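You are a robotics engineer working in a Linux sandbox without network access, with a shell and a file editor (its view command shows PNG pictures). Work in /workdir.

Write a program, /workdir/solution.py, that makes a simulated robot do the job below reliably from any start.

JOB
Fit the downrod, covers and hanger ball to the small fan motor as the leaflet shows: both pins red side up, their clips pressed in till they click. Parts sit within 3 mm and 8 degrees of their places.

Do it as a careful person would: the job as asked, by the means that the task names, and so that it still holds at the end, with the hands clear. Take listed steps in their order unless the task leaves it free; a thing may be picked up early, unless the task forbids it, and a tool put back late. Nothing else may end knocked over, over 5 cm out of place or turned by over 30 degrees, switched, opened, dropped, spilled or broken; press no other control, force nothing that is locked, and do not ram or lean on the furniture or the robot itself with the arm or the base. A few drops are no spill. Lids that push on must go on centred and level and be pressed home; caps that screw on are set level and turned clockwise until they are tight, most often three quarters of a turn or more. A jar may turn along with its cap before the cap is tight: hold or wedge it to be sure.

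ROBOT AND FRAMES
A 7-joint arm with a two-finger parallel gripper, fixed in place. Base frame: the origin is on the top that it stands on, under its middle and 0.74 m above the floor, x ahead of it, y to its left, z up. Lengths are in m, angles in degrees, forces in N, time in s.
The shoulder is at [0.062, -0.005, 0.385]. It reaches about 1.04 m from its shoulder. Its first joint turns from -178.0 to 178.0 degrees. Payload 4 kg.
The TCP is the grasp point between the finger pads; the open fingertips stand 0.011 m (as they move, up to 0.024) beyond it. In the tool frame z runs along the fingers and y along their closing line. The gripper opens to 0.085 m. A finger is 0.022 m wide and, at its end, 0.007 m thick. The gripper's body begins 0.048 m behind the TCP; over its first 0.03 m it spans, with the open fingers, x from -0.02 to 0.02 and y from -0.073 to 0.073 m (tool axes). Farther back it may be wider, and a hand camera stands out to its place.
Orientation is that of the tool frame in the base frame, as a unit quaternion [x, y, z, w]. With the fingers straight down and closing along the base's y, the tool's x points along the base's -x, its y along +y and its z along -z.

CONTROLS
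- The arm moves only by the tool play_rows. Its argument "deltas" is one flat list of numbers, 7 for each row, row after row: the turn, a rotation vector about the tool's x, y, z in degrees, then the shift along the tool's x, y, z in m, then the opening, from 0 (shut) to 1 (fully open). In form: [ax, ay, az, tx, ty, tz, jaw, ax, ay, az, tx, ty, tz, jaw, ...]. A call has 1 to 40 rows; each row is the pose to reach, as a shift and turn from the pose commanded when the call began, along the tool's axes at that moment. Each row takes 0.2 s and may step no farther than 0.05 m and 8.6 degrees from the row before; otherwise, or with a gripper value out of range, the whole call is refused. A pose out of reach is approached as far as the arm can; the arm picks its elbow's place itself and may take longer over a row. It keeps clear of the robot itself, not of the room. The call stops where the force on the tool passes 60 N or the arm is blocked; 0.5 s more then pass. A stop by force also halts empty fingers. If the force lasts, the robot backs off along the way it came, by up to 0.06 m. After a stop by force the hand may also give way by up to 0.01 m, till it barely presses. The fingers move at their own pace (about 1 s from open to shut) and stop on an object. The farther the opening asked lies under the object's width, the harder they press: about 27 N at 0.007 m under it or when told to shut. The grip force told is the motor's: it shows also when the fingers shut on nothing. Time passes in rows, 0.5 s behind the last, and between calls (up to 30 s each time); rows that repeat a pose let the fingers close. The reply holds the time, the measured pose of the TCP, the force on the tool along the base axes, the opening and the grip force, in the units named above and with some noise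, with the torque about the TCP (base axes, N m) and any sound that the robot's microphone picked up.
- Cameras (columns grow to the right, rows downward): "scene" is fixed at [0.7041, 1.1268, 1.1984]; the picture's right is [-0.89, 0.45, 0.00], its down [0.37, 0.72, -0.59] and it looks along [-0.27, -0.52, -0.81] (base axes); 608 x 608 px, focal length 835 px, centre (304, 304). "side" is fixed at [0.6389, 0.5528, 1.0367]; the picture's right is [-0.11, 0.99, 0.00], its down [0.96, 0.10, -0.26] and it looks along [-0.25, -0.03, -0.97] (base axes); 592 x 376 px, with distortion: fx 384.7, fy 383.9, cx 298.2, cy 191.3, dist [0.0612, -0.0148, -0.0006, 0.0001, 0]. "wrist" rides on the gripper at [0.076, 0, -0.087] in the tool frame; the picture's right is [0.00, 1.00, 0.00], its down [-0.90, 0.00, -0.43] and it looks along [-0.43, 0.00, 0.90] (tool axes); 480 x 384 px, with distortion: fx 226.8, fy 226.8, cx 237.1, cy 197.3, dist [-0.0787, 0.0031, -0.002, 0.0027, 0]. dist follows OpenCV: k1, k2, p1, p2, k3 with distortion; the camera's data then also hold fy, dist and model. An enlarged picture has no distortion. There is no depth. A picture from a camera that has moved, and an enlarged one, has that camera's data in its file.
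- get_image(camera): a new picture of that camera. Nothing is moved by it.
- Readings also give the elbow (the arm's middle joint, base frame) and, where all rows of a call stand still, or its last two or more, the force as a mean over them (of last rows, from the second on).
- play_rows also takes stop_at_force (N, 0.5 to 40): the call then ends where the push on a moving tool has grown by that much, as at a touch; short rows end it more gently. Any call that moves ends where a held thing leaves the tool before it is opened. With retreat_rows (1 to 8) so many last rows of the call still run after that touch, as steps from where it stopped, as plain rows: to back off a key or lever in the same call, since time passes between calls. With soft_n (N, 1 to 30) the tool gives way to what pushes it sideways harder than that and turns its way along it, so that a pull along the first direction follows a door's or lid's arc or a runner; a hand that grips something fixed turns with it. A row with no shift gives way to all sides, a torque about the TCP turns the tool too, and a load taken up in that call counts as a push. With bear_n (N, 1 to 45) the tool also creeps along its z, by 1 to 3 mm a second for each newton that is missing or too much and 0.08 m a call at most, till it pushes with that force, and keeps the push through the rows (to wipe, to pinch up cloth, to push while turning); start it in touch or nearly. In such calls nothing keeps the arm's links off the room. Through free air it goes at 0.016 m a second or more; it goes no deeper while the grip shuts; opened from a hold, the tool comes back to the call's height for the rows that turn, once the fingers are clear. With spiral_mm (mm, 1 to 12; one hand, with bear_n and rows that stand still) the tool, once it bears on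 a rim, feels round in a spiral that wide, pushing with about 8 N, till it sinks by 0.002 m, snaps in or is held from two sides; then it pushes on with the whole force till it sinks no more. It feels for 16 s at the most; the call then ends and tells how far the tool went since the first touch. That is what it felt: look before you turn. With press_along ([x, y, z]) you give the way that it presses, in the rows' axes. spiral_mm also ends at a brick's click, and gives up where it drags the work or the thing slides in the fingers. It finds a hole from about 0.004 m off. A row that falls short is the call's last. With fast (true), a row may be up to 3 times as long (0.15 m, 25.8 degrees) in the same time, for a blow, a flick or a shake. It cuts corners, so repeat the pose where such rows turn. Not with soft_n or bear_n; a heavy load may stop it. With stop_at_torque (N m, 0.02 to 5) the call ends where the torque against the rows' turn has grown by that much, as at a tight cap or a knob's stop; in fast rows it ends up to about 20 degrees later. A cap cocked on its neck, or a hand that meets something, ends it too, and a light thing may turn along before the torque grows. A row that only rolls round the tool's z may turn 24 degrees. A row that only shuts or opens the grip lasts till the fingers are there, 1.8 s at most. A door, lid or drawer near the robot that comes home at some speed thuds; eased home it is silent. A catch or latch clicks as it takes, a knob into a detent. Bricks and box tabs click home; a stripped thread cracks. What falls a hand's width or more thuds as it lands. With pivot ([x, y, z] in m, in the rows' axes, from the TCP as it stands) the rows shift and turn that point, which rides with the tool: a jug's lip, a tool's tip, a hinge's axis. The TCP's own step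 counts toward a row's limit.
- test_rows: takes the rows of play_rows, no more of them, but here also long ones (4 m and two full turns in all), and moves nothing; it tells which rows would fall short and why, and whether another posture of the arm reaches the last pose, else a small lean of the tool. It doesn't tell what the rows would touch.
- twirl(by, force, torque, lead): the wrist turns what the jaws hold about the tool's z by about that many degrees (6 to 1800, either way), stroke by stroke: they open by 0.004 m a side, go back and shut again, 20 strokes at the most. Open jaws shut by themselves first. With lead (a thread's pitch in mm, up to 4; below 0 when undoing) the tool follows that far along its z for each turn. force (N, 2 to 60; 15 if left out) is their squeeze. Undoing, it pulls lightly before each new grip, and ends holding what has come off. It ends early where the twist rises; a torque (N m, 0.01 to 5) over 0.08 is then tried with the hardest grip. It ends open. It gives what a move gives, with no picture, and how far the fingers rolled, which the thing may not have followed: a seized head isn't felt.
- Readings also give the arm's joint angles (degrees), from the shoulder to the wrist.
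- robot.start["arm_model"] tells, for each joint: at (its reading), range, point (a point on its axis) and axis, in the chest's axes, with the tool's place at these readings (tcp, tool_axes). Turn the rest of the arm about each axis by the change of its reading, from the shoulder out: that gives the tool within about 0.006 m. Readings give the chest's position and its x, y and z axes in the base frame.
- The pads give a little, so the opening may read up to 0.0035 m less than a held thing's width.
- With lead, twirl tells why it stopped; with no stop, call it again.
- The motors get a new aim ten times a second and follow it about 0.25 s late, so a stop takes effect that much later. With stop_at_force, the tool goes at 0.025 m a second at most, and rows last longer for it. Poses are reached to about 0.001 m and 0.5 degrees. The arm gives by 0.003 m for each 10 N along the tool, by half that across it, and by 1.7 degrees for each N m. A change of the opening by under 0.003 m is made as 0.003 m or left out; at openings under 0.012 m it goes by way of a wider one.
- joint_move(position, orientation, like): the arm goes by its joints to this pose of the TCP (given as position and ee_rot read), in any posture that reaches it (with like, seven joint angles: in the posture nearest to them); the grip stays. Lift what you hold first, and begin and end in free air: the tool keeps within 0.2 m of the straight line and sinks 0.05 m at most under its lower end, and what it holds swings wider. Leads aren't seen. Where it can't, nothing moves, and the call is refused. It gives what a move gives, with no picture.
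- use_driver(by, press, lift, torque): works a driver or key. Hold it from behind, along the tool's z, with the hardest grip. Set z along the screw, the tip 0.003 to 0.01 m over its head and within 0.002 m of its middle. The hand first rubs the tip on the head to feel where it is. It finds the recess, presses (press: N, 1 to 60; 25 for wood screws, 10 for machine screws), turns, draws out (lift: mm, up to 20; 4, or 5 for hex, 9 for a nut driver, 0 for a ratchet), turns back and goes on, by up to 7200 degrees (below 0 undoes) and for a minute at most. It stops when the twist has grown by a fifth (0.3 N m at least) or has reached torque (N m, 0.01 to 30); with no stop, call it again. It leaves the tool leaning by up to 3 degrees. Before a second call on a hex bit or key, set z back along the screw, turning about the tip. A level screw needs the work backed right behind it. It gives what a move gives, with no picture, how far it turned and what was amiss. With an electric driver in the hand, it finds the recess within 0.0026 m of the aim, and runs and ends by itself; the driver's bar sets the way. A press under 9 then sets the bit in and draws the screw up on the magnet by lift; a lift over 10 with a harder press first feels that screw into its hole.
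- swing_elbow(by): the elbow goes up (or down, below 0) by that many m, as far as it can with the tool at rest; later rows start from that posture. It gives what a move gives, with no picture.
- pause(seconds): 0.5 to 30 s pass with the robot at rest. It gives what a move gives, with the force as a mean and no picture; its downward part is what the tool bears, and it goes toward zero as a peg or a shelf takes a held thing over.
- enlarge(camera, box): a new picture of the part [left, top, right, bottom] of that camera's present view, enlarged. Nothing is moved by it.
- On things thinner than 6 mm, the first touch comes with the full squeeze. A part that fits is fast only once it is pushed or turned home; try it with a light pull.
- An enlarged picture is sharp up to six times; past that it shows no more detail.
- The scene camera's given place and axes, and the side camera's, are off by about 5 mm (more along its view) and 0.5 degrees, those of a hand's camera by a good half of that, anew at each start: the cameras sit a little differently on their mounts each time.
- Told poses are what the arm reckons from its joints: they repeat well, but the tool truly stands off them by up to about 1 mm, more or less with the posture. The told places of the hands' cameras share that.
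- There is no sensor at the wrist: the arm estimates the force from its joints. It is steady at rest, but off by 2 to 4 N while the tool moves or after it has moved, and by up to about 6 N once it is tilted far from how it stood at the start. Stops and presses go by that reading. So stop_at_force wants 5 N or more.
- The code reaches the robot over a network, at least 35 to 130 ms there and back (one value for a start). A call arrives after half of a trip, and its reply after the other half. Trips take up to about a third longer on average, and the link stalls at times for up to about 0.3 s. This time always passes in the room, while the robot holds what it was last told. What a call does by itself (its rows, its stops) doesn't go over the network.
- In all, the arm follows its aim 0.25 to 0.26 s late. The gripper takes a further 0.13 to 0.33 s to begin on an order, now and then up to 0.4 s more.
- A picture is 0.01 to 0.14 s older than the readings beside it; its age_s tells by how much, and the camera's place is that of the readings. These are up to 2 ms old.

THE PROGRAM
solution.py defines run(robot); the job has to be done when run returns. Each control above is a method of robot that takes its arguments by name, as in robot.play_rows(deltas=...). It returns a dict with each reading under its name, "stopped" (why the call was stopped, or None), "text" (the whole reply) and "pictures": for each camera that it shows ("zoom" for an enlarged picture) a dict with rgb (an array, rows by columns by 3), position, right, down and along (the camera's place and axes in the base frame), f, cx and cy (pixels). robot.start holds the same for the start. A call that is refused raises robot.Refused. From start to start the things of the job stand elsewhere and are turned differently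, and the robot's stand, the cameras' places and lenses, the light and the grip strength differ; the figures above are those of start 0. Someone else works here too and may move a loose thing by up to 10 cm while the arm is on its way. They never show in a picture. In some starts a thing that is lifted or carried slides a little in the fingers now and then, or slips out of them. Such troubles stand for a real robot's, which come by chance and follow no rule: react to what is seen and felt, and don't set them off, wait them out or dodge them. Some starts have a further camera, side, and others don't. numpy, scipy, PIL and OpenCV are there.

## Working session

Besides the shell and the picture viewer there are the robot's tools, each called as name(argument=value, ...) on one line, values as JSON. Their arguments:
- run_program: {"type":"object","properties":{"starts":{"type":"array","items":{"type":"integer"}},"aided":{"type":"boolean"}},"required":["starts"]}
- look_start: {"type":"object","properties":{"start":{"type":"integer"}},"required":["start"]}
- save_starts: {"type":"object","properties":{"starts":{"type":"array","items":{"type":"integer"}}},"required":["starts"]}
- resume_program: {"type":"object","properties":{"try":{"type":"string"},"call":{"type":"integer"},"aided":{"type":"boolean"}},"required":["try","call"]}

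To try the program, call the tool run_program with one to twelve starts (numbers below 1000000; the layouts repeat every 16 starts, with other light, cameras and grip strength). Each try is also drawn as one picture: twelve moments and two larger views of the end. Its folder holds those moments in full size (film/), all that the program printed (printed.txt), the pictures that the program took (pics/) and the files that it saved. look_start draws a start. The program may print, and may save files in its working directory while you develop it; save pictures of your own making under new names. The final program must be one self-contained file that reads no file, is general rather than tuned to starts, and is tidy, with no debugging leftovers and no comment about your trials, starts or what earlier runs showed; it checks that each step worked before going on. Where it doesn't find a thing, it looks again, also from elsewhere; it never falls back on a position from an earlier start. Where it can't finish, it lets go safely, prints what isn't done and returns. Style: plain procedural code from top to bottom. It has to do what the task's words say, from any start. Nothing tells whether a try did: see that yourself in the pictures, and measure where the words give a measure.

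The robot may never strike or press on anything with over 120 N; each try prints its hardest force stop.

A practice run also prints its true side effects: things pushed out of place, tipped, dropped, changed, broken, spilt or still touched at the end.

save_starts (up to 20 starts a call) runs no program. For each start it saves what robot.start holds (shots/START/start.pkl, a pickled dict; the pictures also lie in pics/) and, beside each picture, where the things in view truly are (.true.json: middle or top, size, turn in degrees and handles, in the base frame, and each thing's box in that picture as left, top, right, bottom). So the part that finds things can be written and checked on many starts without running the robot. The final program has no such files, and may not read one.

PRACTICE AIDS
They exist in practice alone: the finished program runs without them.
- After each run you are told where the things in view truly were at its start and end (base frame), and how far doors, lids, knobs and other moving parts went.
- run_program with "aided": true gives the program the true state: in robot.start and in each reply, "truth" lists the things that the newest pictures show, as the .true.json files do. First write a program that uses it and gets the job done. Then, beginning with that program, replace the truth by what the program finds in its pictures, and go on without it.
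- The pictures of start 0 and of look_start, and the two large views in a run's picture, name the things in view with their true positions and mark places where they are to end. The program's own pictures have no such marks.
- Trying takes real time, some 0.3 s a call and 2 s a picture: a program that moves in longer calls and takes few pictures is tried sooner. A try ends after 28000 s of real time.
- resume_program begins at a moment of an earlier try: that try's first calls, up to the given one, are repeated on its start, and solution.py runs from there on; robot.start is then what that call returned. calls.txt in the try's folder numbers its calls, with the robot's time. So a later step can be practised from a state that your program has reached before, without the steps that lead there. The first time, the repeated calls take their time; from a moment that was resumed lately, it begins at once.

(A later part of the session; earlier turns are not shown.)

```bash
cd /workdir && wc -l src/*.py
```

```text
   107 src/a_head.py
   136 src/b_shapes.py
    88 src/b_shapes2.py
   283 src/c_vision.py
   400 src/d_arm.py
   272 src/e_plan.py
    93 src/f_kit.py
   250 src/g_find.py
   859 src/h_fit.py
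  2488 total
```

```bash
cd /workdir && sed -n 1,420p src/h_fit.py
```

```text
# ---------------------------------------------------------------- places on the motor

# In the leaflet's order: what each part goes on, and its seat in that part's frame.
SEATS = {"rod": ("motor", (0, 0, 91)), "lower pin": ("motor", (SLEEVE, 0, LOWER_HOLE)),
         "lower clip": ("lower pin", -PIN_HOLE * X - CLIP_PIVOT), "cover": ("rod", (0, 0, -9)), "ring": ("cover", (0, 0, 62)),
         "canopy": ("cover", (0, 0, 72)), "ball": ("rod", (0, 0, 104)), "upper pin": ("ball", (SLEEVE, 0, BALL_HOLE)),
         "upper clip": ("upper pin", -PIN_HOLE * X - CLIP_PIVOT)}
# Parts that are lined up with the motor however their hosts have turned, and the point of the host that they go by.
SQUARE_WITH_MOTOR = {"ball": (0, 0, 136), "upper pin": (0, 0, BALL_HOLE),
                     "lower clip": (-PIN_HOLE, 0, 0), "upper clip": (-PIN_HOLE, 0, 0)}
# How far from its seat a part is halted to be lined up, and from where on it has entered its way there.
HALTS = dict(rod=(62, 46, 40, 35), pin=(58, 51, 48.5, 46), clip=(24, 21, 18, 15.3), cover=(185, 168, 163, 112),
             ring=(120, 104, 36, 30), canopy=(110, 94, 24, 19), ball=(72, 60, 55, 51))
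ENTRY = dict(rod=32, pin=42, clip=12, cover=160, ring=99, canopy=89, ball=48)
# The point of a part to look at while it is fitted, and how much round it.
FOCUS = dict(rod=((0, 0, 10), 110), pin=((-30, 0, 0), 90), clip=((0, 3, 12), 55), cover=((0, 0, 45), 150),
             ring=((0, 0, 0), 100), canopy=((0, 0, 20), 150), ball=((0, 0, 15), 100))
# How far a fitted part may have shifted since it was last seen.
PLAY = dict(rod=(0.2, 0.2, 0.2, 0.6, 0.6, 1), pin=(0.8, 0.3, 0.3, 2.5, 0.6, 0.6), clip=(1, 1, 1.5, 3, 3, 4),
            cover=(0.6, 0.6, 0.5, 0.6, 0.6, 1), ring=(0.6, 0.6, 1, 1, 1, 1), canopy=(0.8, 0.8, 1, 1, 1, 1),
            ball=(0.8, 0.8, 0.3, 0.5, 0.5, 0.7))
IN_THE_FINGERS = np.array([1.5, 0.4, 1.5, 1.5, 3, 1.5])


def way_out(name):
    """The direction, in the part's frame, from which it is pushed to its seat."""
    return X if kind(name) == "pin" else Z


def seat_of(name, short=0.0):
    """Where a part is to end, or so far short of that."""
    host, place = SEATS[name]
    T = things[host]["T"]
    if name in SQUARE_WITH_MOTOR:
        point, motor = SQUARE_WITH_MOTOR[name], things["motor"]["T"]
        T = shift(carry(T, point) - carry(motor, point)) @ motor
    return T @ shift(place + short * way_out(name))


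def off_seat(name):
    return inverse(seat_of(name)) @ pose_of(name)


def misfit(name):
    """How far a part is short of its seat, how far beside the way to it, and by how much it is turned."""
    D = off_seat(name)
    short = float(D[:3, 3] @ way_out(name))
    angle = angle_between(D[:3, 2], Z) if things[name]["shape"].get("plain") else apart(D, np.eye(4))[1]
    return short, float(np.linalg.norm(D[:3, 3] - short * way_out(name))), angle


def roll_of(name):
    """How far a pin or a clip is turned about the pin's axis."""
    return heading(off_seat(name)[1:3, 1])


def yaw_of(name):
    """How far a part is turned about the vertical."""
    return heading(off_seat(name)[:3, 0])


def is_seated(name):
    short, beside, angle = misfit(name)
    return np.hypot(short, beside) < 2.5 and angle < (4 if name in ("rod", "ball") else 6)


def is_entered(name):
    """Whether the part is so far on its way that it can only be moved along it."""
    short, beside, _ = misfit(name)
    return -10 < short < ENTRY[kind(name)] and beside < 12


def lies_in_hole(name):
    """Whether this is a pin so far in that it can only slide and roll."""
    return kind(name) == "pin" and is_entered(name) and misfit(name)[0] < 30


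def stands_in_pin(name):
    """Whether this is a clip that has been let go with its leg in the pin's hole, however the pin has rolled."""
    if kind(name) != "clip" or things[name]["held"] or things[name].get("lost"):
        return False
    *aside, along = carry(inverse(off_seat(name)), CLIP_PIVOT)
    return np.hypot(*aside) < 4 and 3 < along < 14


def stands_askew(name):
    """Whether a clip is out of line with its pin, and it is still worth trying to square it. Once clicked it can't turn."""
    thing = things[name]
    return stands_in_pin(name) and "clicked" not in thing and abs(yaw_of(name)) > 5 + thing.get("squared", 0)


def needs_pin_set(name):
    """Whether the pin has to be set right for this clip: it is not home, or it has rolled aside with the clip.

    The lower pin is out of sight later on, so it is left with the least roll."""
    thing, pin = things[name], SEATS[name][0]
    if not stands_in_pin(name):
        return not is_done(pin)
    most = 20 if "clicked" not in thing else 2.5 if pin == "lower pin" else 5.5
    return (misfit(pin)[0] > 2 or abs(roll_of(name)) > most) and thing.get("righted", 0) < 3


def is_done(name):
    thing = things[name]
    return not thing["held"] and not thing.get("lost") and ("clicked" in thing if kind(name) == "clip" else is_seated(name))


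# ---------------------------------------------------------------- watching the part at hand

def hosts_of(name):
    """The fitted parts to measure along with this one, each allowed its play, and the motor if it is near."""
    host = SEATS[name][0]
    free = [n for n in (host, "ball" if name == "upper clip" else "rod") if n not in ("motor", name)]
    for n in free:
        doubt(things[n], PLAY[kind(n)])
    return list(dict.fromkeys(free)), ["motor"] if name in ("rod", "lower pin", "lower clip", "cover") else []


def doubt_grip(body, way, spread):
    return doubt(body, spread, inverse(body["T"]) @ shift(way["pinch"]))


def rolled_guesses(name):
    """Ways in which a pin may lie in its hole."""
    thing, short = things[name], misfit(name)[0]
    frame = inverse(tool_now()) if thing["held"] else np.eye(4)
    poses = [frame @ seat_of(name, s) @ turn(X, roll) for s in {0, 6, 3 * round(short / 3)} for roll in range(0, 360, 15)]
    return [doubt(dict(T=T, shape=thing["shape"], held=thing["held"]), [3, 0.5, 0.5, 8, 1, 1]) for T in poses]


def standing_guesses(name, rolls):
    """Ways in which a clip may stand in its pin's hole. Its straight leg alone would pass for a clip seen edge-on."""
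    yaws, play = ((0,), 3) if "clicked" in things[name] else (range(-30, 31, 15), 10)
    poses = [seat_of(name, 0.5) @ turned_about(turn(Z, yaw), CLIP_PIVOT, turn(X, roll)) for roll in rolls for yaw in yaws]
    return [doubt(dict(things[name], T=T), [1, 1, 1, 8, 3, play], shift(CLIP_PIVOT)) for T in poses]


def slid_guesses(name):
    """Ways in which the held part may have slid down or swung between the pads, or been squared up by them."""
    thing = things[name]
    pinch, down, starts = thing["way"]["pinch"], unit(-tool_now()[2, :3] * [1, 0, 1]), [thing["T"]]
    if kind(name) == "pin":
        face = max((side * thing["T"][:3, k] for k in (1, 2) for side in (1, -1)), key=lambda normal: normal[1])
        squared = turned_about(thing["T"], pinch, aligning(face, Y))
        starts = [squared, thing["T"]] if angle_between(face, Y) > 4 else [squared]
    poses = [shift(length * down) @ turned_about(T, pinch, turn(Y, angle))
             for T, angle, length in product(starts, range(-36, 37, 9), (0, 5, 10, 15))]
    return [doubt_grip(dict(T=T, shape=thing["shape"], held=True), thing["way"], 2 * IN_THE_FINGERS) for T in poses]


def finds_it_slid(name):
    """Looks whether the held part sits quite differently from what was thought, and if so takes note of that."""
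    thing = things[name]
    views = both_cameras(middle_of(name), frame_size(thing["shape"]) + 30)
    before = best_fit(views, [thing], [thing], bystanders(), (0,))[0]
    quality, _, body = likeliest(views, name, rolled_guesses(name) if lies_in_hole(name) else slid_guesses(name))
    if quality < max(SEEN, before + 0.04):
        return False
    thing.update(T=body["T"], anchor=body["T"], quality=0.0)
    return True


def sees_load(name, free=(), fixed=(), wider=0.0):
    """Measures how the held part sits in the fingers, together with the given things. Returns whether it is seen.

    The wrist camera alone tells little of a part's place between the pads: it only corrects what both cameras saw last."""
    thing, (point, size) = things[name], FOCUS[kind(name)]
    for again in (True, False):
        views = both_cameras(carry(pose_of(name), point), size + wider)
        wrist, scene = (share_in_sight(view, name) for view in views)
        if wrist + scene < 0.2:
            return True
        slack = 1.0 if scene > 0.2 else 0.1 if kind(name) == "clip" else 0.4
        thing["T"] = thing["T" if scene > 0.2 else "anchor"]
        doubt_grip(thing, thing["way"], IN_THE_FINGERS * [slack, 1, slack, 1, slack, 1])
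        quality = observe(views, [name, *free], fixed)
        edge_on = kind(name) == "clip" and scene <= 0.2
        if quality > max(0.7, thing["quality"] - 0.07) or edge_on or not (again and finds_it_slid(name)):
            break
    thing.update(quality=quality, anchor=thing["T" if scene > 0.2 else "anchor"])
    return quality > SEEN


def look_at_load(name, wider=0.0):
    """Measures the held part against what it is to go on."""
    if not sees_load(name, *hosts_of(name), wider):
        raise Trouble(f"the {name} is not seen in the fingers")


def has_slid(name):
    """Whether the part sits in the fingers too differently from the grip that was planned."""
    way = things[name]["way"]
    distance, angle = apart(*(T @ shift(way["pinch"]) for T in (way["T"], inverse(things[name]["T"]))))
    return distance > 3 or angle > 6


def follow_motor():
    """Measures whether the motor has slid on the board, by the lowest part that shows, and moves all on it along."""
    stack = ["motor"] + [n for n in SEATS if is_entered(n) and not things[n]["held"] and not things[n].get("lost")]
    lead, height = ("ball", 220) if "ball" in stack else ("rod", 215) if "cover" in stack else ("motor", 105)
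    before = doubt_resting(things[lead], [2, 2, 0.02, 0.01, 0.01, 0.7 if lead == "motor" else 0.05])["T"]
    observe(both_cameras(carry(things["motor"]["T"], height * Z), 90), [lead])
    slid = things[lead]["T"] @ inverse(before)
    for name in stack:
        things[name]["T"] = slid @ (before if name == lead else things[name]["T"])


def sees_in_place(name):
    """Measures a part that rests on the motor against what it rests on. Returns whether it is seen."""
    thing, spread = things[name], 3 * np.array(PLAY[kind(name)])
    views = both_cameras(middle_of(name), frame_size(thing["shape"]) + 25)
    if lies_in_hole(name) and (before := best_fit(views, [doubt(thing, spread)], [thing], bystanders(), (0,))[0]) < 0.75:
        quality, _, body = likeliest(views, name, rolled_guesses(name))
        if quality > before + 0.06:
            thing["T"] = body["T"]
    free, fixed = hosts_of(name)
    doubt(thing, spread)
    thing["quality"] = observe(views, [name, *free], fixed)
    return thing["quality"] > SEEN


def sees_standing(name, views):
    """Measures how a clip stands in its pin, which is also the best measure of the pin's roll. Returns whether it does."""
    thing, pin = things[name], SEATS[name][0]
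    quality, _, body = likeliest(views, name, standing_guesses(name, range(-12, 13, 6)))
    if quality < 0.8:
        quality, _, body = likeliest(views, name, standing_guesses(name, range(-110, 111, 10)))
    thing.update(T=body["T"], lost=quality < 0.7)
    if not stands_in_pin(name):
        return False
    things[pin].update(T=things[pin]["T"] @ turn(X, roll_of(name) - roll_of(pin) + (0 if "clicked" in thing else 5)), lost=False)
    free, fixed = hosts_of(name)
    doubt(thing, PLAY["clip"], shift(CLIP_PIVOT))
    thing["quality"] = observe(views, [name, *free], fixed)
    return stands_in_pin(name)


def look_at_resting(name):
    thing = things[name]
    if is_entered(name):
        sees_in_place(name)
    else:
        tilt = 4 if kind(name) == "pin" else 2
        doubt_resting(thing, [1, 1, 0.7, 2, 2, 2] if kind(name) == "clip" else [2, 2, 1, tilt, tilt, 3])
        thing["quality"] = observe(both_cameras(middle_of(name), frame_size(thing["shape"])), [name])
    if thing["quality"] < SEEN:
        thing["lost"] = True
        raise Trouble(f"the {name} is not seen where it was")


def inspect_pin(name):
    """Looks down on a pin in its hole for how far it is in and where its red face points."""
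    look_from(carry(things[name]["T"], 5.5 * X), heading(seat_of(name)[:3, 0]), 0, 200)
    follow_motor()
    quality, _, body = likeliest(both_cameras(middle_of(name), 110), name, rolled_guesses(name))
    things[name].update(T=body["T"], lost=quality < SEEN)


def inspect_clip(name):
    """Looks at a clip that should stand in its pin: face-on and, if that leaves open how it is turned, from the side.

    One that has clicked can't have left its pin, nor that its hole."""
    (pin, place), clicked, views = SEATS[name], "clicked" in things[name], []
    for azimuth, lean in (0, 25), (65, 15), (-65, 15):
        look_from(carry(seat_of(name), 20 * Z), heading(-seat_of(name)[:3, 0]) + azimuth, lean, 190)
        follow_motor()
        views = both_cameras(carry(seat_of(name), 18 * Z), 100) + views
        if sees_standing(name, views) and (clicked or len(views) > 2 or share_in_sight(views[1], name) > 0.4):
            return
    things[name]["lost"] = True
    inspect_pin(pin)
    things[pin]["lost"] &= not clicked
    things[name].update(T=things[pin]["T"] @ shift(place), lost=not clicked)


def look_at_fitted(name):
    """Measures a part that has been let go on the motor, if need be from other sides; if it is not there, it is lost."""
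    thing, short = things[name], misfit(name)[0]
    sunk = shift(-short * seat_of(name)[:3, 2]) @ thing["T"]
    guesses = [thing["T"]] if kind(name) == "pin" or short < 1 else [sunk, thing["T"]]
    for azimuth in (None, 0, 90, -90):
        if azimuth is not None:
            look_from(middle_of(name), outward(middle_of(name)) + azimuth, -5, 260)
        for thing["T"] in guesses:
            thing["lost"] = not sees_in_place(name)
            if not thing["lost"]:
                return
    if lies_in_hole(name):
        inspect_pin(name)


# ---------------------------------------------------------------- taking and laying down

def steer(name, pose, **how):
    """Moves the held part from where it is seen to be to the pose."""
    return glide(pose @ inverse(pose_of(name)) @ rig["aim"], **how)


def withdraw(distance=50.0):
    """Takes the open hand away by the clearest of a few straight ways."""
    back, closing = -rig["aim"][:3, 2], rig["aim"][:3, 1]

    def room(way):
        poses = [shift(way * h) @ tool_now() for h in (3, 7, 12, 20, 30, distance)]
        return sum(min(hand_room(T, rig["width"], ["table"]), 4) for T in poses) - 100 * (not in_reach(poses[-1], 3))

    inward = unit((rig["arm"]["points"][0] - rig["aim"][:3, 3]) * [1, 1, 0])
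    ways = [Z, back, unit(back + Z), unit(back + 0.5 * inward), unit(Z + 0.5 * inward), unit(back - 0.5 * back[2] * Z)]
    way = max(ways, key=room)
    glide(shift(10 * unit(way - closing * (way @ closing))) @ rig["aim"], shift(way * distance) @ rig["aim"], pace=8)


def ready_jaws(opening):
    """Orders an opening for the empty hand, once nothing stands between the fingers or close beside them.

    The fingers would leave out a small change, so that is made by way of a wider opening."""
    openings = [opening + 8, opening] if 0.7 < abs(rig["width"] - opening) < 3.5 else [opening]
    for _ in range(5):
        if min(hand_room(tool_now(), width, ["table"]) for width in np.linspace(rig["width"], openings[0], 8)) > 5:
            break
        withdraw(35)
    for opening in openings:
        set_jaws(opening)


def let_go(name):
    """Opens the fingers and takes the hand away.

    For a clip they open no wider than the rod beside it allows, and leave it straight away from the pin, not to roll that."""
    thing = things[name]
    thing.update(T=pose_of(name), held=False)
    for opening in (5.5, 6.5, 8) if kind(name) == "clip" else (thing["way"]["opening"],):
        if rig["width"] < thing["gripped"] + 2:
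            set_jaws(opening)
    if stands_in_pin(name):
        glide(shift(thing["T"][:3, :3] @ [0, 4, 17]) @ rig["aim"], pace=3, stop_at_force=10)
    withdraw()


def as_gripped(name):
    """The pose in which a part is to be taken. A clip that leans in its block is set square, or it would jam there."""
    T = things[name]["T"]
    if kind(name) != "clip" or T[2, 2] < 0.95 or is_entered(name):
        return T
    across = kit()[:3, 0] * np.sign(kit()[:3, 0] @ T[:3, 0])
    return turned_about(T, carry(T, [0, 2.4, 5]), aligning(T[:3, 0], across))


def pick(name, way):
    """Comes down on the part and takes it. Returns False if it turns out not to lie as the grip needs it."""
    thing = things[name]
    if kind(name) == "clip":
        look_from(middle_of(name), heading(-thing["T"][:3, 0]), 25, 190)
        look_at_resting(name)
    ready_jaws(way["opening"])
    travel(above(thing["T"] @ way["T"], 45, way))
    for height in (15, 0):
        look_at_resting(name)
        if np.isinf(cost_of_taking(name, way, as_gripped(name), -0.8)):
            return False
        onto = as_gripped(name) @ way["T"]
        if glide(above(onto, height, way) @ inverse(tool_now()) @ rig["aim"], pace=3 if height else 1.5, stop_at_force=8):
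            raise Trouble(f"the hand met something on its way to the {name}")
    in_hand = shift((inverse(tool_now()) @ onto)[:3, 3] * [1, 0, 1]) @ inverse(way["T"])
    set_jaws(max(0.0, way["width"] - 8))
    if rig["width"] > way["width"] + 1:
        glide(rig["aim"], dwell=3)
    if not max(0.5, way["width"] - 4) < rig["width"] < way["width"] + 2.5:
        set_jaws(way["opening"])
        thing["lost"] = True
        raise Trouble(f"the fingers did not close on the {name}")
    thing.update(T=in_hand, anchor=in_hand, held=True, way=way, gripped=rig["width"])
    return True


def lift(name):
    """Lifts the part that was just taken; one that sticks is left where it is."""
    start = rig["aim"]
    freed = start @ shift(0, 0, -30) if things[name]["way"].get("ducks") else shift(0, 0, 14) @ start
    if glide(freed, pace=2.5, stop_at_force=9 if kind(name) == "clip" else 20):
        glide(start, pace=2, stop_at_force=9)
        let_go(name)
        raise Trouble(f"the {name} sticks")
    glide(shift(0, 0, 16) @ freed, raised(freed, 31), pace=5)
    leave_the_edge(name)
    if not sees_load(name):
        raise Trouble(f"the {name} is not seen in the fingers")


def leave_the_edge(name):
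    """Carries a part that was lifted near the table's edge in over the board, as far as the way is clear."""
    start, middle, points = rig["aim"], middle_of(name), hand_points(rig["width"])
    steps = [length * turn(Z, azimuth)[:3, 0] for length in (30, 60, 90) for azimuth in range(0, 360, 20)]
    gains = [(safety(middle + step) - safety(middle) - 0.2 * np.linalg.norm(step), shift(step) @ start) for step in steps]
    for T in best_first(gains, 10) if carry(inverse(kit()), middle)[1] < TABLE_EDGE + 80 else []:
        if in_reach(T) and settle_near(T, rig["joints"]) is not None and all(
                clearance(carry(pose, points)) > 12 for pose in steps_through([start, T], 15)):
            return glide(T, pace=5, stop_at_force=10)


def sidesteps(name, step):
    """Small steps to the sides of a part's way in, first across the edges of the cross holes."""
    first = Z if kind(name) == "pin" else X
    return [step * k * side for k in (1, 2, 3) for side in (first, -first, Y, -Y)]


def lay_down(name, place):
    """Sets the held part down by feel, then looks how it has come to rest."""
    travel(shift(0, 0, 45) @ place @ inverse(things[name]["T"]))
    for height in (28, 14) if kind(name) in ("rod", "clip") else (6,):
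        sees_load(name)
        steer(name, shift(0, 0, height) @ place, pace=4, stop_at_force=6)
    for aside in [0 * X] + sidesteps(name, 0.5):
        steer(name, shift(0, 0, -0.5) @ place @ shift(aside), pace=1.2, stop_at_force=6)
        if kind(name) != "clip" or pose_of(name)[2, 3] < place[2, 3] + 4:
            break
        steer(name, shift(0, 0, 13) @ place @ shift(aside), pace=2)
    let_go(name)
    if kind(name) != "clip":
        look_from(middle_of(name), outward(middle_of(name)), -10, 260)
```

```bash
cd /workdir && sed -n 420,860p src/h_fit.py
```

```text
        look_from(middle_of(name), outward(middle_of(name)), -10, 260)
        if not recognise(name, things[name]["T"], fallen=True):
            things[name]["lost"] = True


def put_aside(name):
    """Lays the held part down on an open spot: upright if the grip allows that, else as it hangs."""
    part, way = kind(name), present_grip(name)
    for gap, rest in product((0, 12), (rests(part)[0], grounded(part, pose_of(name)))):
        for poses in places(name, rest) if clears_floor(part, shift(0, 0, gap) @ rest, way) else []:
            for _, place in cheapest(poses, lambda T: cost_of_taking(name, way, shift(0, 0, gap) @ T, -0.8), 18):
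                return lay_down(name, shift(0, 0, gap) @ place)
    raise Impasse(f"there is no place to put the {name} down")


def goals_for(name, first, last=0.0):
    """The ways through which the part may go, from so far short of its seat to so far.

    A symmetric part may go in with a spin; a pin that lies rolled in its hole may be left with some of that roll."""
    options = [(0, 0, 0)]
    if things[name]["shape"].get("plain"):
        options = [(0, spin, 0) for spin in range(0, 360, 15)]
    elif name in ("rod", "ball"):
        options = [(abs(wrapped(spin - yaw_of(name))), spin, 0) for spin in (0, 180)]
    elif kind(name) == "pin" and is_entered(name):
        options += [(5 * abs(roll), 0, roll) for roll in range(-150, 151, 15) if abs(roll) < abs(roll_of(name)) - 20]
    stops = list(np.linspace(last, first, int((first - last) / 45) + 2))
    if kind(name) == "clip":
        stops.append(-2)
    return [dict(cost=cost, spin=spin, roll=roll, short=last,
                 poses=[seat_of(name, short) @ turn(Z, spin) @ turn(X, roll) for short in stops]) for cost, spin, roll in options]


def aimed(name, way, goal):
    """The grip together with where it is to leave the part. A symmetric part's turn is counted from that goal."""
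    thing, spin = things[name], turn(Z, goal["spin"])
    thing["T"] = thing["T"] @ inverse(spin)
    return dict(way, T=spin @ way["T"], short=goal["short"], roll=goal["roll"])


def exchange(name):
    """Names the other end of the rod its top, or gives the name of the first pin or clip to the second."""
    if name == "rod":
        things[name]["T"] = things[name]["T"] @ shift(0, 0, ROD_LENGTH) @ turn(Y, 180)
    else:
        twin = name.replace("lower", "upper")
        things[name], things[twin] = things[twin], things[name]


def choose_plan(name):
    """A grip, then either the goal to push the part to or the place to lay it down for a better grip.

    As a last resort there is neither: the part is just to be taken out of its corner."""
    if is_entered(name):
        rolled = kind(name) == "pin" and abs(roll_of(name)) > 5
        return plan_taking(name, goals_for(name, max(misfit(name)[0], 0)), False, rolling_grips() if rolled else ())
    choice = not things[name]["held"] and name in ("rod", "lower pin", "lower clip")
    for last, relay in product((0, 14) if kind(name) == "pin" else (0,), (False, True)):
        for _ in range(1 + choice):
            if plan := plan_taking(name, goals_for(name, HALTS[kind(name)][0], last), relay):
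                return plan
            if choice:
                exchange(name)
    if not things[name]["held"]:
        ways = (dict(way, ducks=ducks) for ducks in (False, True) for way in grips(kind(name)))
        for _, way in cheapest(ways, lambda way: cost_of_taking(name, way, things[name]["T"]), 12):
            return way, None, None
    return None


def follow_plan(name, way, goal, place):
    """Takes the part as planned, and lays it down again if that is the plan. Returns whether it is held ready to be fitted."""
    entered = is_entered(name)
    if goal:
        way = aimed(name, way, goal)
    if held():
        things[name].update(way=way, anchor=things[name]["T"])
    elif not pick(name, way):
        return False
    elif not entered:
        lift(name)
    if has_slid(name):
        return False
    if place is not None:
        lay_down(name, place)
    elif goal is None:
        put_aside(name)
    return goal is not None


def fetch(name):
    """Gets the part into a grip in which it can be fitted. Where there is none, it looks at the part anew, once."""
    looked_anew = False
    for _ in range(12):
        lost = [n for n, thing in things.items() if thing.get("lost")]
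        if lost and not held():
            search(lost, [middle_of(n) for n in lost])
        plan = choose_plan(name)
        if plan is None and held():
            free_hand()
        elif plan is None and (looked_anew or is_entered(name)):
            break
        elif plan is None:
            things[name]["lost"] = looked_anew = True
        elif follow_plan(name, *plan):
            return
    raise Impasse(f"there is no way to take the {name}")


# ---------------------------------------------------------------- fitting parts

def push(name, short, force, pace=1.5):
    """Pushes the held part on till it is so far short of its seat. Returns whether it met that force first."""
    way = seat_of(name)[:3, :3] @ way_out(name)
    return glide(shift(way * (short - misfit(name)[0])) @ rig["aim"], pace=pace, stop_at_force=force)


def shows_clip(name, stations):
    """Whether the scene camera sees the clip at the first of these stations, and the hand can go through them all."""
    tools = [seat_of(name) @ shift(station) @ inverse(things[name]["T"]) for station in stations]
    points = hand_points(rig["width"])
    if not can_stand(tools[0], 4) or any(clearance(carry(T, points)) < 3 for T in steps_through(tools, 8)):
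        return False
    view = dict(make_view(rig["cameras"]["scene"], "scene"), tool=tools[0], links=links(postures(tools[0], rig["joints"])[0], 14))
    return share_in_sight(view, name) > 0.45


def stations_of(name):
    """Where the part is halted on its way in, from its seat.

    A clip is first held where both cameras see it, the ball where it doesn't hide the rod from the wrist camera."""
    halts, tool = [short * way_out(name) for short in HALTS[kind(name)]], inverse(things[name]["T"])
    if name == "ball":
        beside = halts[0] - 45 * unit(tool[:3, 0] * [1, 1, 0])
        return [beside, *halts] if can_stand(seat_of(name) @ shift(beside) @ tool, 10) else halts
    if kind(name) != "clip":
        return halts
    beside = np.array([-30.0, 0, 44])
    farther = (0, 0, 40), (-40, 0, 0), (-30, -40, 40), (-40, 0, 60), (-80, -40, 40)
    ways = [[beside]] + [[beside + step, beside] for step in farther]
    return next((way for way in ways if shows_clip(name, way)), ways[0]) + halts


def bring_in(name):
    """Carries the held part to its way in and along that till it is about to enter. Returns False if it slides on the way."""
    stations = stations_of(name)
    travel(seat_of(name) @ shift(stations[0]) @ inverse(things[name]["T"]))
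    follow_motor()
    for here, onward in zip(stations, stations[1:]):
        look_at_load(name, wider=2 * np.linalg.norm(np.cross(here, way_out(name))))
        if has_slid(name) and not is_entered(name):
            return False
        if steer(name, seat_of(name) @ shift(onward), pace=3, stop_at_force=8):
            break
    return True


def roll_by(pin, degrees):
    """Turns the hand about the axis of the pin's hole."""
    head, axis, angles = pose_of(pin)[:3, 3], seat_of(pin)[:3, 0], np.linspace(0, degrees, 2 + int(abs(degrees) / 10))[1:]
    glide(*[turned_about(rig["aim"], head, turn(axis, angle)) for angle in angles], pace=1, stop_at_force=8)


def roll_upright(name):
    """Rolls the held pin in its hole till it stands as this grip is to leave it."""
    for _ in range(4):
        look_at_load(name)
        roll = roll_of(name) - things[name]["way"]["roll"]
        if abs(roll) < 1.5:
            return
        roll_by(name, -np.clip(0.95 * roll, -90, 90))


def slide_home(name):
    """Pushes the part to its seat; where it catches on an edge, eases it back and tries a little to the side.

    A pin goes in short strokes, since one that has caught pushes the motor along."""
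    end, caught, tries, stood = things[name]["way"]["short"], np.inf, 0, things["motor"]["T"]
    length, beyond, slack, step = (8, 1.2, 2, 0.5) if kind(name) == "pin" else (200, 0.6, 3.5, 0.9)
    for _ in range(40):
        left = misfit(name)[0]
        target = max(end - beyond, caught - length / 2 if left > caught else left - length)
        stopped = push(name, target, min(7 + tries / 2, 10))
        if kind(name) == "pin":
            follow_motor()
        look_at_load(name)
        left = misfit(name)[0]
        blocked = stopped or left > target + slack
        if left < end + slack + (3.5 if blocked else -0.8):
            return
        if blocked:
            push(name, left + (3 if stopped else 5), 15)
            if left < caught - 2:
                if kind(name) != "pin":
                    look_at_load(name)
                    steer(name, seat_of(name, misfit(name)[0]), pace=1, stop_at_force=12)
                line, tries = rig["aim"][:3, 3], 0
            if tries == len(sidesteps(name, step)) or apart(stood, things["motor"]["T"])[0] > 15:
                break
            axes = seat_of(name)[:3, :3]
            aside = ((line - rig["aim"][:3, 3]) @ axes + sidesteps(name, step)[tries]) * (1 - way_out(name))
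            glide(shift(axes @ aside) @ rig["aim"], pace=1)
            caught, tries = left, tries + 1
    raise Trouble(f"the {name} does not slide home")


def find_hole(name):
    """Sinks the clip's straight leg into the pin's hole."""
    for aside in sidesteps(name, 0.6)[:6]:
        push(name, min(misfit(name)[0], 5), 6, pace=0.8)
        look_at_load(name)
        short, beside, _ = misfit(name)
        if short < 8 and beside < 2.2:
            return
        if short < 11.5 or abs(roll_of(SEATS[name][0])) > 10:
            break
        push(name, HALTS["clip"][-2], 15)
        look_at_load(name)
        steer(name, seat_of(name, HALTS["clip"][-1]) @ shift(aside), pace=3, stop_at_force=8)
    raise Trouble(f"the {name} does not find the pin's hole")


def press_down(name, line, down, length):
    """Presses a clip in small steps, the tool going through a point and so far beyond it. Returns whether it was heard to snap.

    Under load the arm yields to the side, which would twist the clip; each step makes up for that."""
    bias, rig["heard"] = rig["force"], ""
    for _ in range(40):
        off = line - rig["tool"][:3, 3]
        if "snap" in rig["heard"] or np.linalg.norm(rig["force"] - bias) > 33 or -off @ down > length:
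            break
        glide(shift(off + (1.2 - off @ down) * down) @ rig["aim"], pace=0.7)
    if "snap" in rig["heard"]:
        things[name].update(clicked=True, righted=0)
    return "clicked" in things[name]


def to_hole(name):
    """The level step that would bring a clip's tip to where it belongs, once the pin is fully home."""
    seat = seat_of(name) @ shift(-max(0.0, misfit(SEATS[name][0])[0] - 0.6), 0, 0)
    return -seat[:3, :2] @ (inverse(seat) @ pose_of(name))[:2, 3]


def best_reach(name, ways):
    """The best of these ways for the empty hand to come to a clip in its pin; a tight one only if there is no other."""
    goal = goals_for(name, 30)[0]
    for slack in (0, 1, 2, 3):
        for _, way in cheapest(ways, lambda way: way["cost"] + cost_of_fitting(name, dict(way, slack=slack), goal, {}), 8):
            return way
    raise Trouble(f"there is no way to reach the {name}")


def reach_for_clip(name, way, point, last):
    """Brings the empty fingers down to so high over a clip in its pin, lined up on this point of it.

    Returns where the tool would touch it."""
    def on_clip():
        return shift(carry(pose_of(name), point) - carry(seat_of(name), point)) @ seat_of(name) @ way["T"]

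    ready_jaws(way["opening"])
    travel(shift(0, 0, 35) @ on_clip())
    for height, pace in (14, 2), (last, 0.8):
        follow_motor()
        glide(shift(0, 0, height) @ on_clip() @ inverse(tool_now()) @ rig["aim"], pace=pace, stop_at_force=8)
    return (on_clip() @ inverse(rig["drift"]))[:3, 3]


def press_from_above(name):
    """Presses a clip that stands in its pin home with the fingertips, straight towards the pin's axis, or it would topple."""
    _, aside, up = carry(off_seat(name), CLIP_TOP) - CLIP_PIVOT
    slant = -heading((up, aside))
    way, down = best_reach(name, fingertip_presses(slant)), -(seat_of(name) @ turn(X, slant))[:3, 2]
    snapped = press_down(name, reach_for_clip(name, way, CLIP_PIVOT, 3), down, 7)
    glide(shift(-12 * down) @ rig["tool"], pace=3)
    withdraw(40)
    if not snapped:
        raise Trouble(f"the {name} did not click")


def square_up(name):
    """Shuts the fingers on the loop of a clip that stands askew in its pin, and turns it into line."""
    thing, yaw = things[name], yaw_of(name)
    thing["squared"] = thing.get("squared", 0) + 1
    square = best_reach(name, loop_pinches())
    way = best_reach(name, [dict(square, T=turn(Z, a) @ square["T"], cost=20 * abs(a - yaw), yaw=a)
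                            for a in np.linspace(yaw, 0, 6)])
    reach_for_clip(name, way, 24 * Z, 0)
    set_jaws(0)
    glide(turned_about(rig["aim"], carry(thing["T"], 24 * Z), turn(Z, -way["yaw"])), pace=1, dwell=3, stop_at_force=8)
    thing.update(T=inverse(tool_now()) @ seat_of(name, misfit(name)[0]), held=True, gripped=rig["width"])
    let_go(name)


def right_pin(name):
    """Takes a clip's pin by its head and sets it right. A clip that stands in it goes along."""
    thing, pin, goes_along = things[name], SEATS[name][0], stands_in_pin(name)
    free_hand()
    before = things[pin]["T"]
    thing["righted"] = thing.get("righted", 0) + goes_along
    fetch(pin)
    fit_held(pin)
    if goes_along:
        thing["T"] = things[pin]["T"] @ inverse(before) @ thing["T"]


def click_home(name):
    """Presses the held clip into its pin and, if that has rolled the pin, rolls it back.

    A clip that slides up between the pads instead of clicking is left standing in the pin."""
    thing, pin = things[name], SEATS[name][0]
    find_hole(name)
    centring, down = to_hole(name), -seat_of(name)[:3, 2]
    unloaded, line = shift(centring) @ rig["aim"], rig["tool"][:3, 3] + centring
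    snapped = press_down(name, line, down, misfit(name)[0] + 4.5)
    glide(shift(down * ((rig["tool"][:3, 3] - line) @ down + 0.3)) @ unloaded, pace=1.5)
    off = line - rig["tool"][:3, 3]
    glide(shift(off - down * (off @ down)) @ rig["aim"], pace=0.7)
    for _ in range(3):
        if not sees_in_place(pin) or abs(roll_of(pin)) < 3.5:
            break
        roll_by(pin, -np.clip(0.9 * roll_of(pin), -5, 5))
    thing["T"] = inverse(tool_now()) @ seat_of(name, 0 if snapped else 1.2)


def fit_held(name):
    """Fits the part that is held, lets go and looks at it. Does nothing more if it slides on its way there."""
    if not is_entered(name):
        if not bring_in(name):
            return
    elif kind(name) == "pin":
        roll_upright(name)
    else:
        look_at_load(name)
        steer(name, seat_of(name, misfit(name)[0] + 0.5), pace=3, stop_at_force=8)
    if kind(name) == "clip":
        click_home(name)
    else:
        slide_home(name)
    let_go(name)
    if kind(name) != "clip":
        look_at_fitted(name)


def back_off(name):
    """Gets the hand away from the work. A part that would stay where it is on its way in is left there."""
    if not held():
        return withdraw()
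    short, beside, _ = misfit(name)
    if is_entered(name) and dict(clip="clicked" in things[name], pin=short < 22).get(kind(name), True):
        let_go(name)
    elif beside < 12 and short < HALTS[kind(name)][0]:
        push(name, HALTS[kind(name)][0], 15)


def free_hand():
    """Lets go of what is held, if anything: where it is, or else on the board."""
    if held():
        back_off(held())
    if held():
        put_aside(held())


def recover(name):
    """After trouble, backs off and looks at what may have been upset. A clip is kept in the fingers."""
    back_off(held() or name)
    if held() and kind(held()) != "clip":
        put_aside(held())
    if kind(name) != "clip":
        if not held() and is_entered(name):
            look_at_fitted(name)
    elif not held() and np.linalg.norm(off_seat(name)[:3, 3]) < 25:
        inspect_clip(name)
    elif lies_in_hole(SEATS[name][0]):
        inspect_pin(SEATS[name][0])


def work_on(name):
    """Does what the part, or for a clip its pin, needs next. Returns False if it needs nothing more."""
    if kind(name) == "clip" and needs_pin_set(name):
        right_pin(name)
    elif stands_askew(name):
        square_up(name)
    elif is_done(name):
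        return False
    elif stands_in_pin(name):
        press_from_above(name)
    else:
        fetch(name)
        fit_held(name)
    if stands_in_pin(name):
        inspect_clip(name)
    return True


def fit_part(name):
    """Works on the part till it is seen to be fitted; tries anew when something goes wrong."""
    troubled = False
    for _ in range(18):
        try:
            if troubled:
                recover(name)
            troubled = False
            if not work_on(name):
                return
        except Impasse:
            if held() or not is_done(name):
                raise
            return
        except Trouble as trouble:
            print(f"Trying again: {trouble}.")
            troubled = True
    if held() or not is_done(name):
        raise Impasse(f"the {name} could not be fitted")


def survey():
    """Finds the kit, measures the cameras on it and finds the parts."""
    find_kit()
    calibrate()
    over(230, -50)
    calibrate_scene_camera()
    for name in ("lower clip", "upper clip"):
        things[name] = estimate(holder_poses(name)[0], PLAY["clip"], SHAPES["clip"])
    search(["cover", "canopy", "rod", "ball", "ring", "lower pin", "upper pin"])


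def run(robot):
    set_up(robot)
    left = list(SEATS)
    try:
        survey()
        while left:
            fit_part(left[0])
            if not is_seated(name := left.pop(0)):
                print(f"The {name} is in, but does not seem to stand square.")
    except (Trouble, robot.Refused) as trouble:
        print(f"Stopped: {trouble}. Not fitted: {', '.join(left)}.")
    with suppress(Trouble, robot.Refused):
        free_hand()
        glide(raised(rig["aim"], 60), stop_at_force=15)
```

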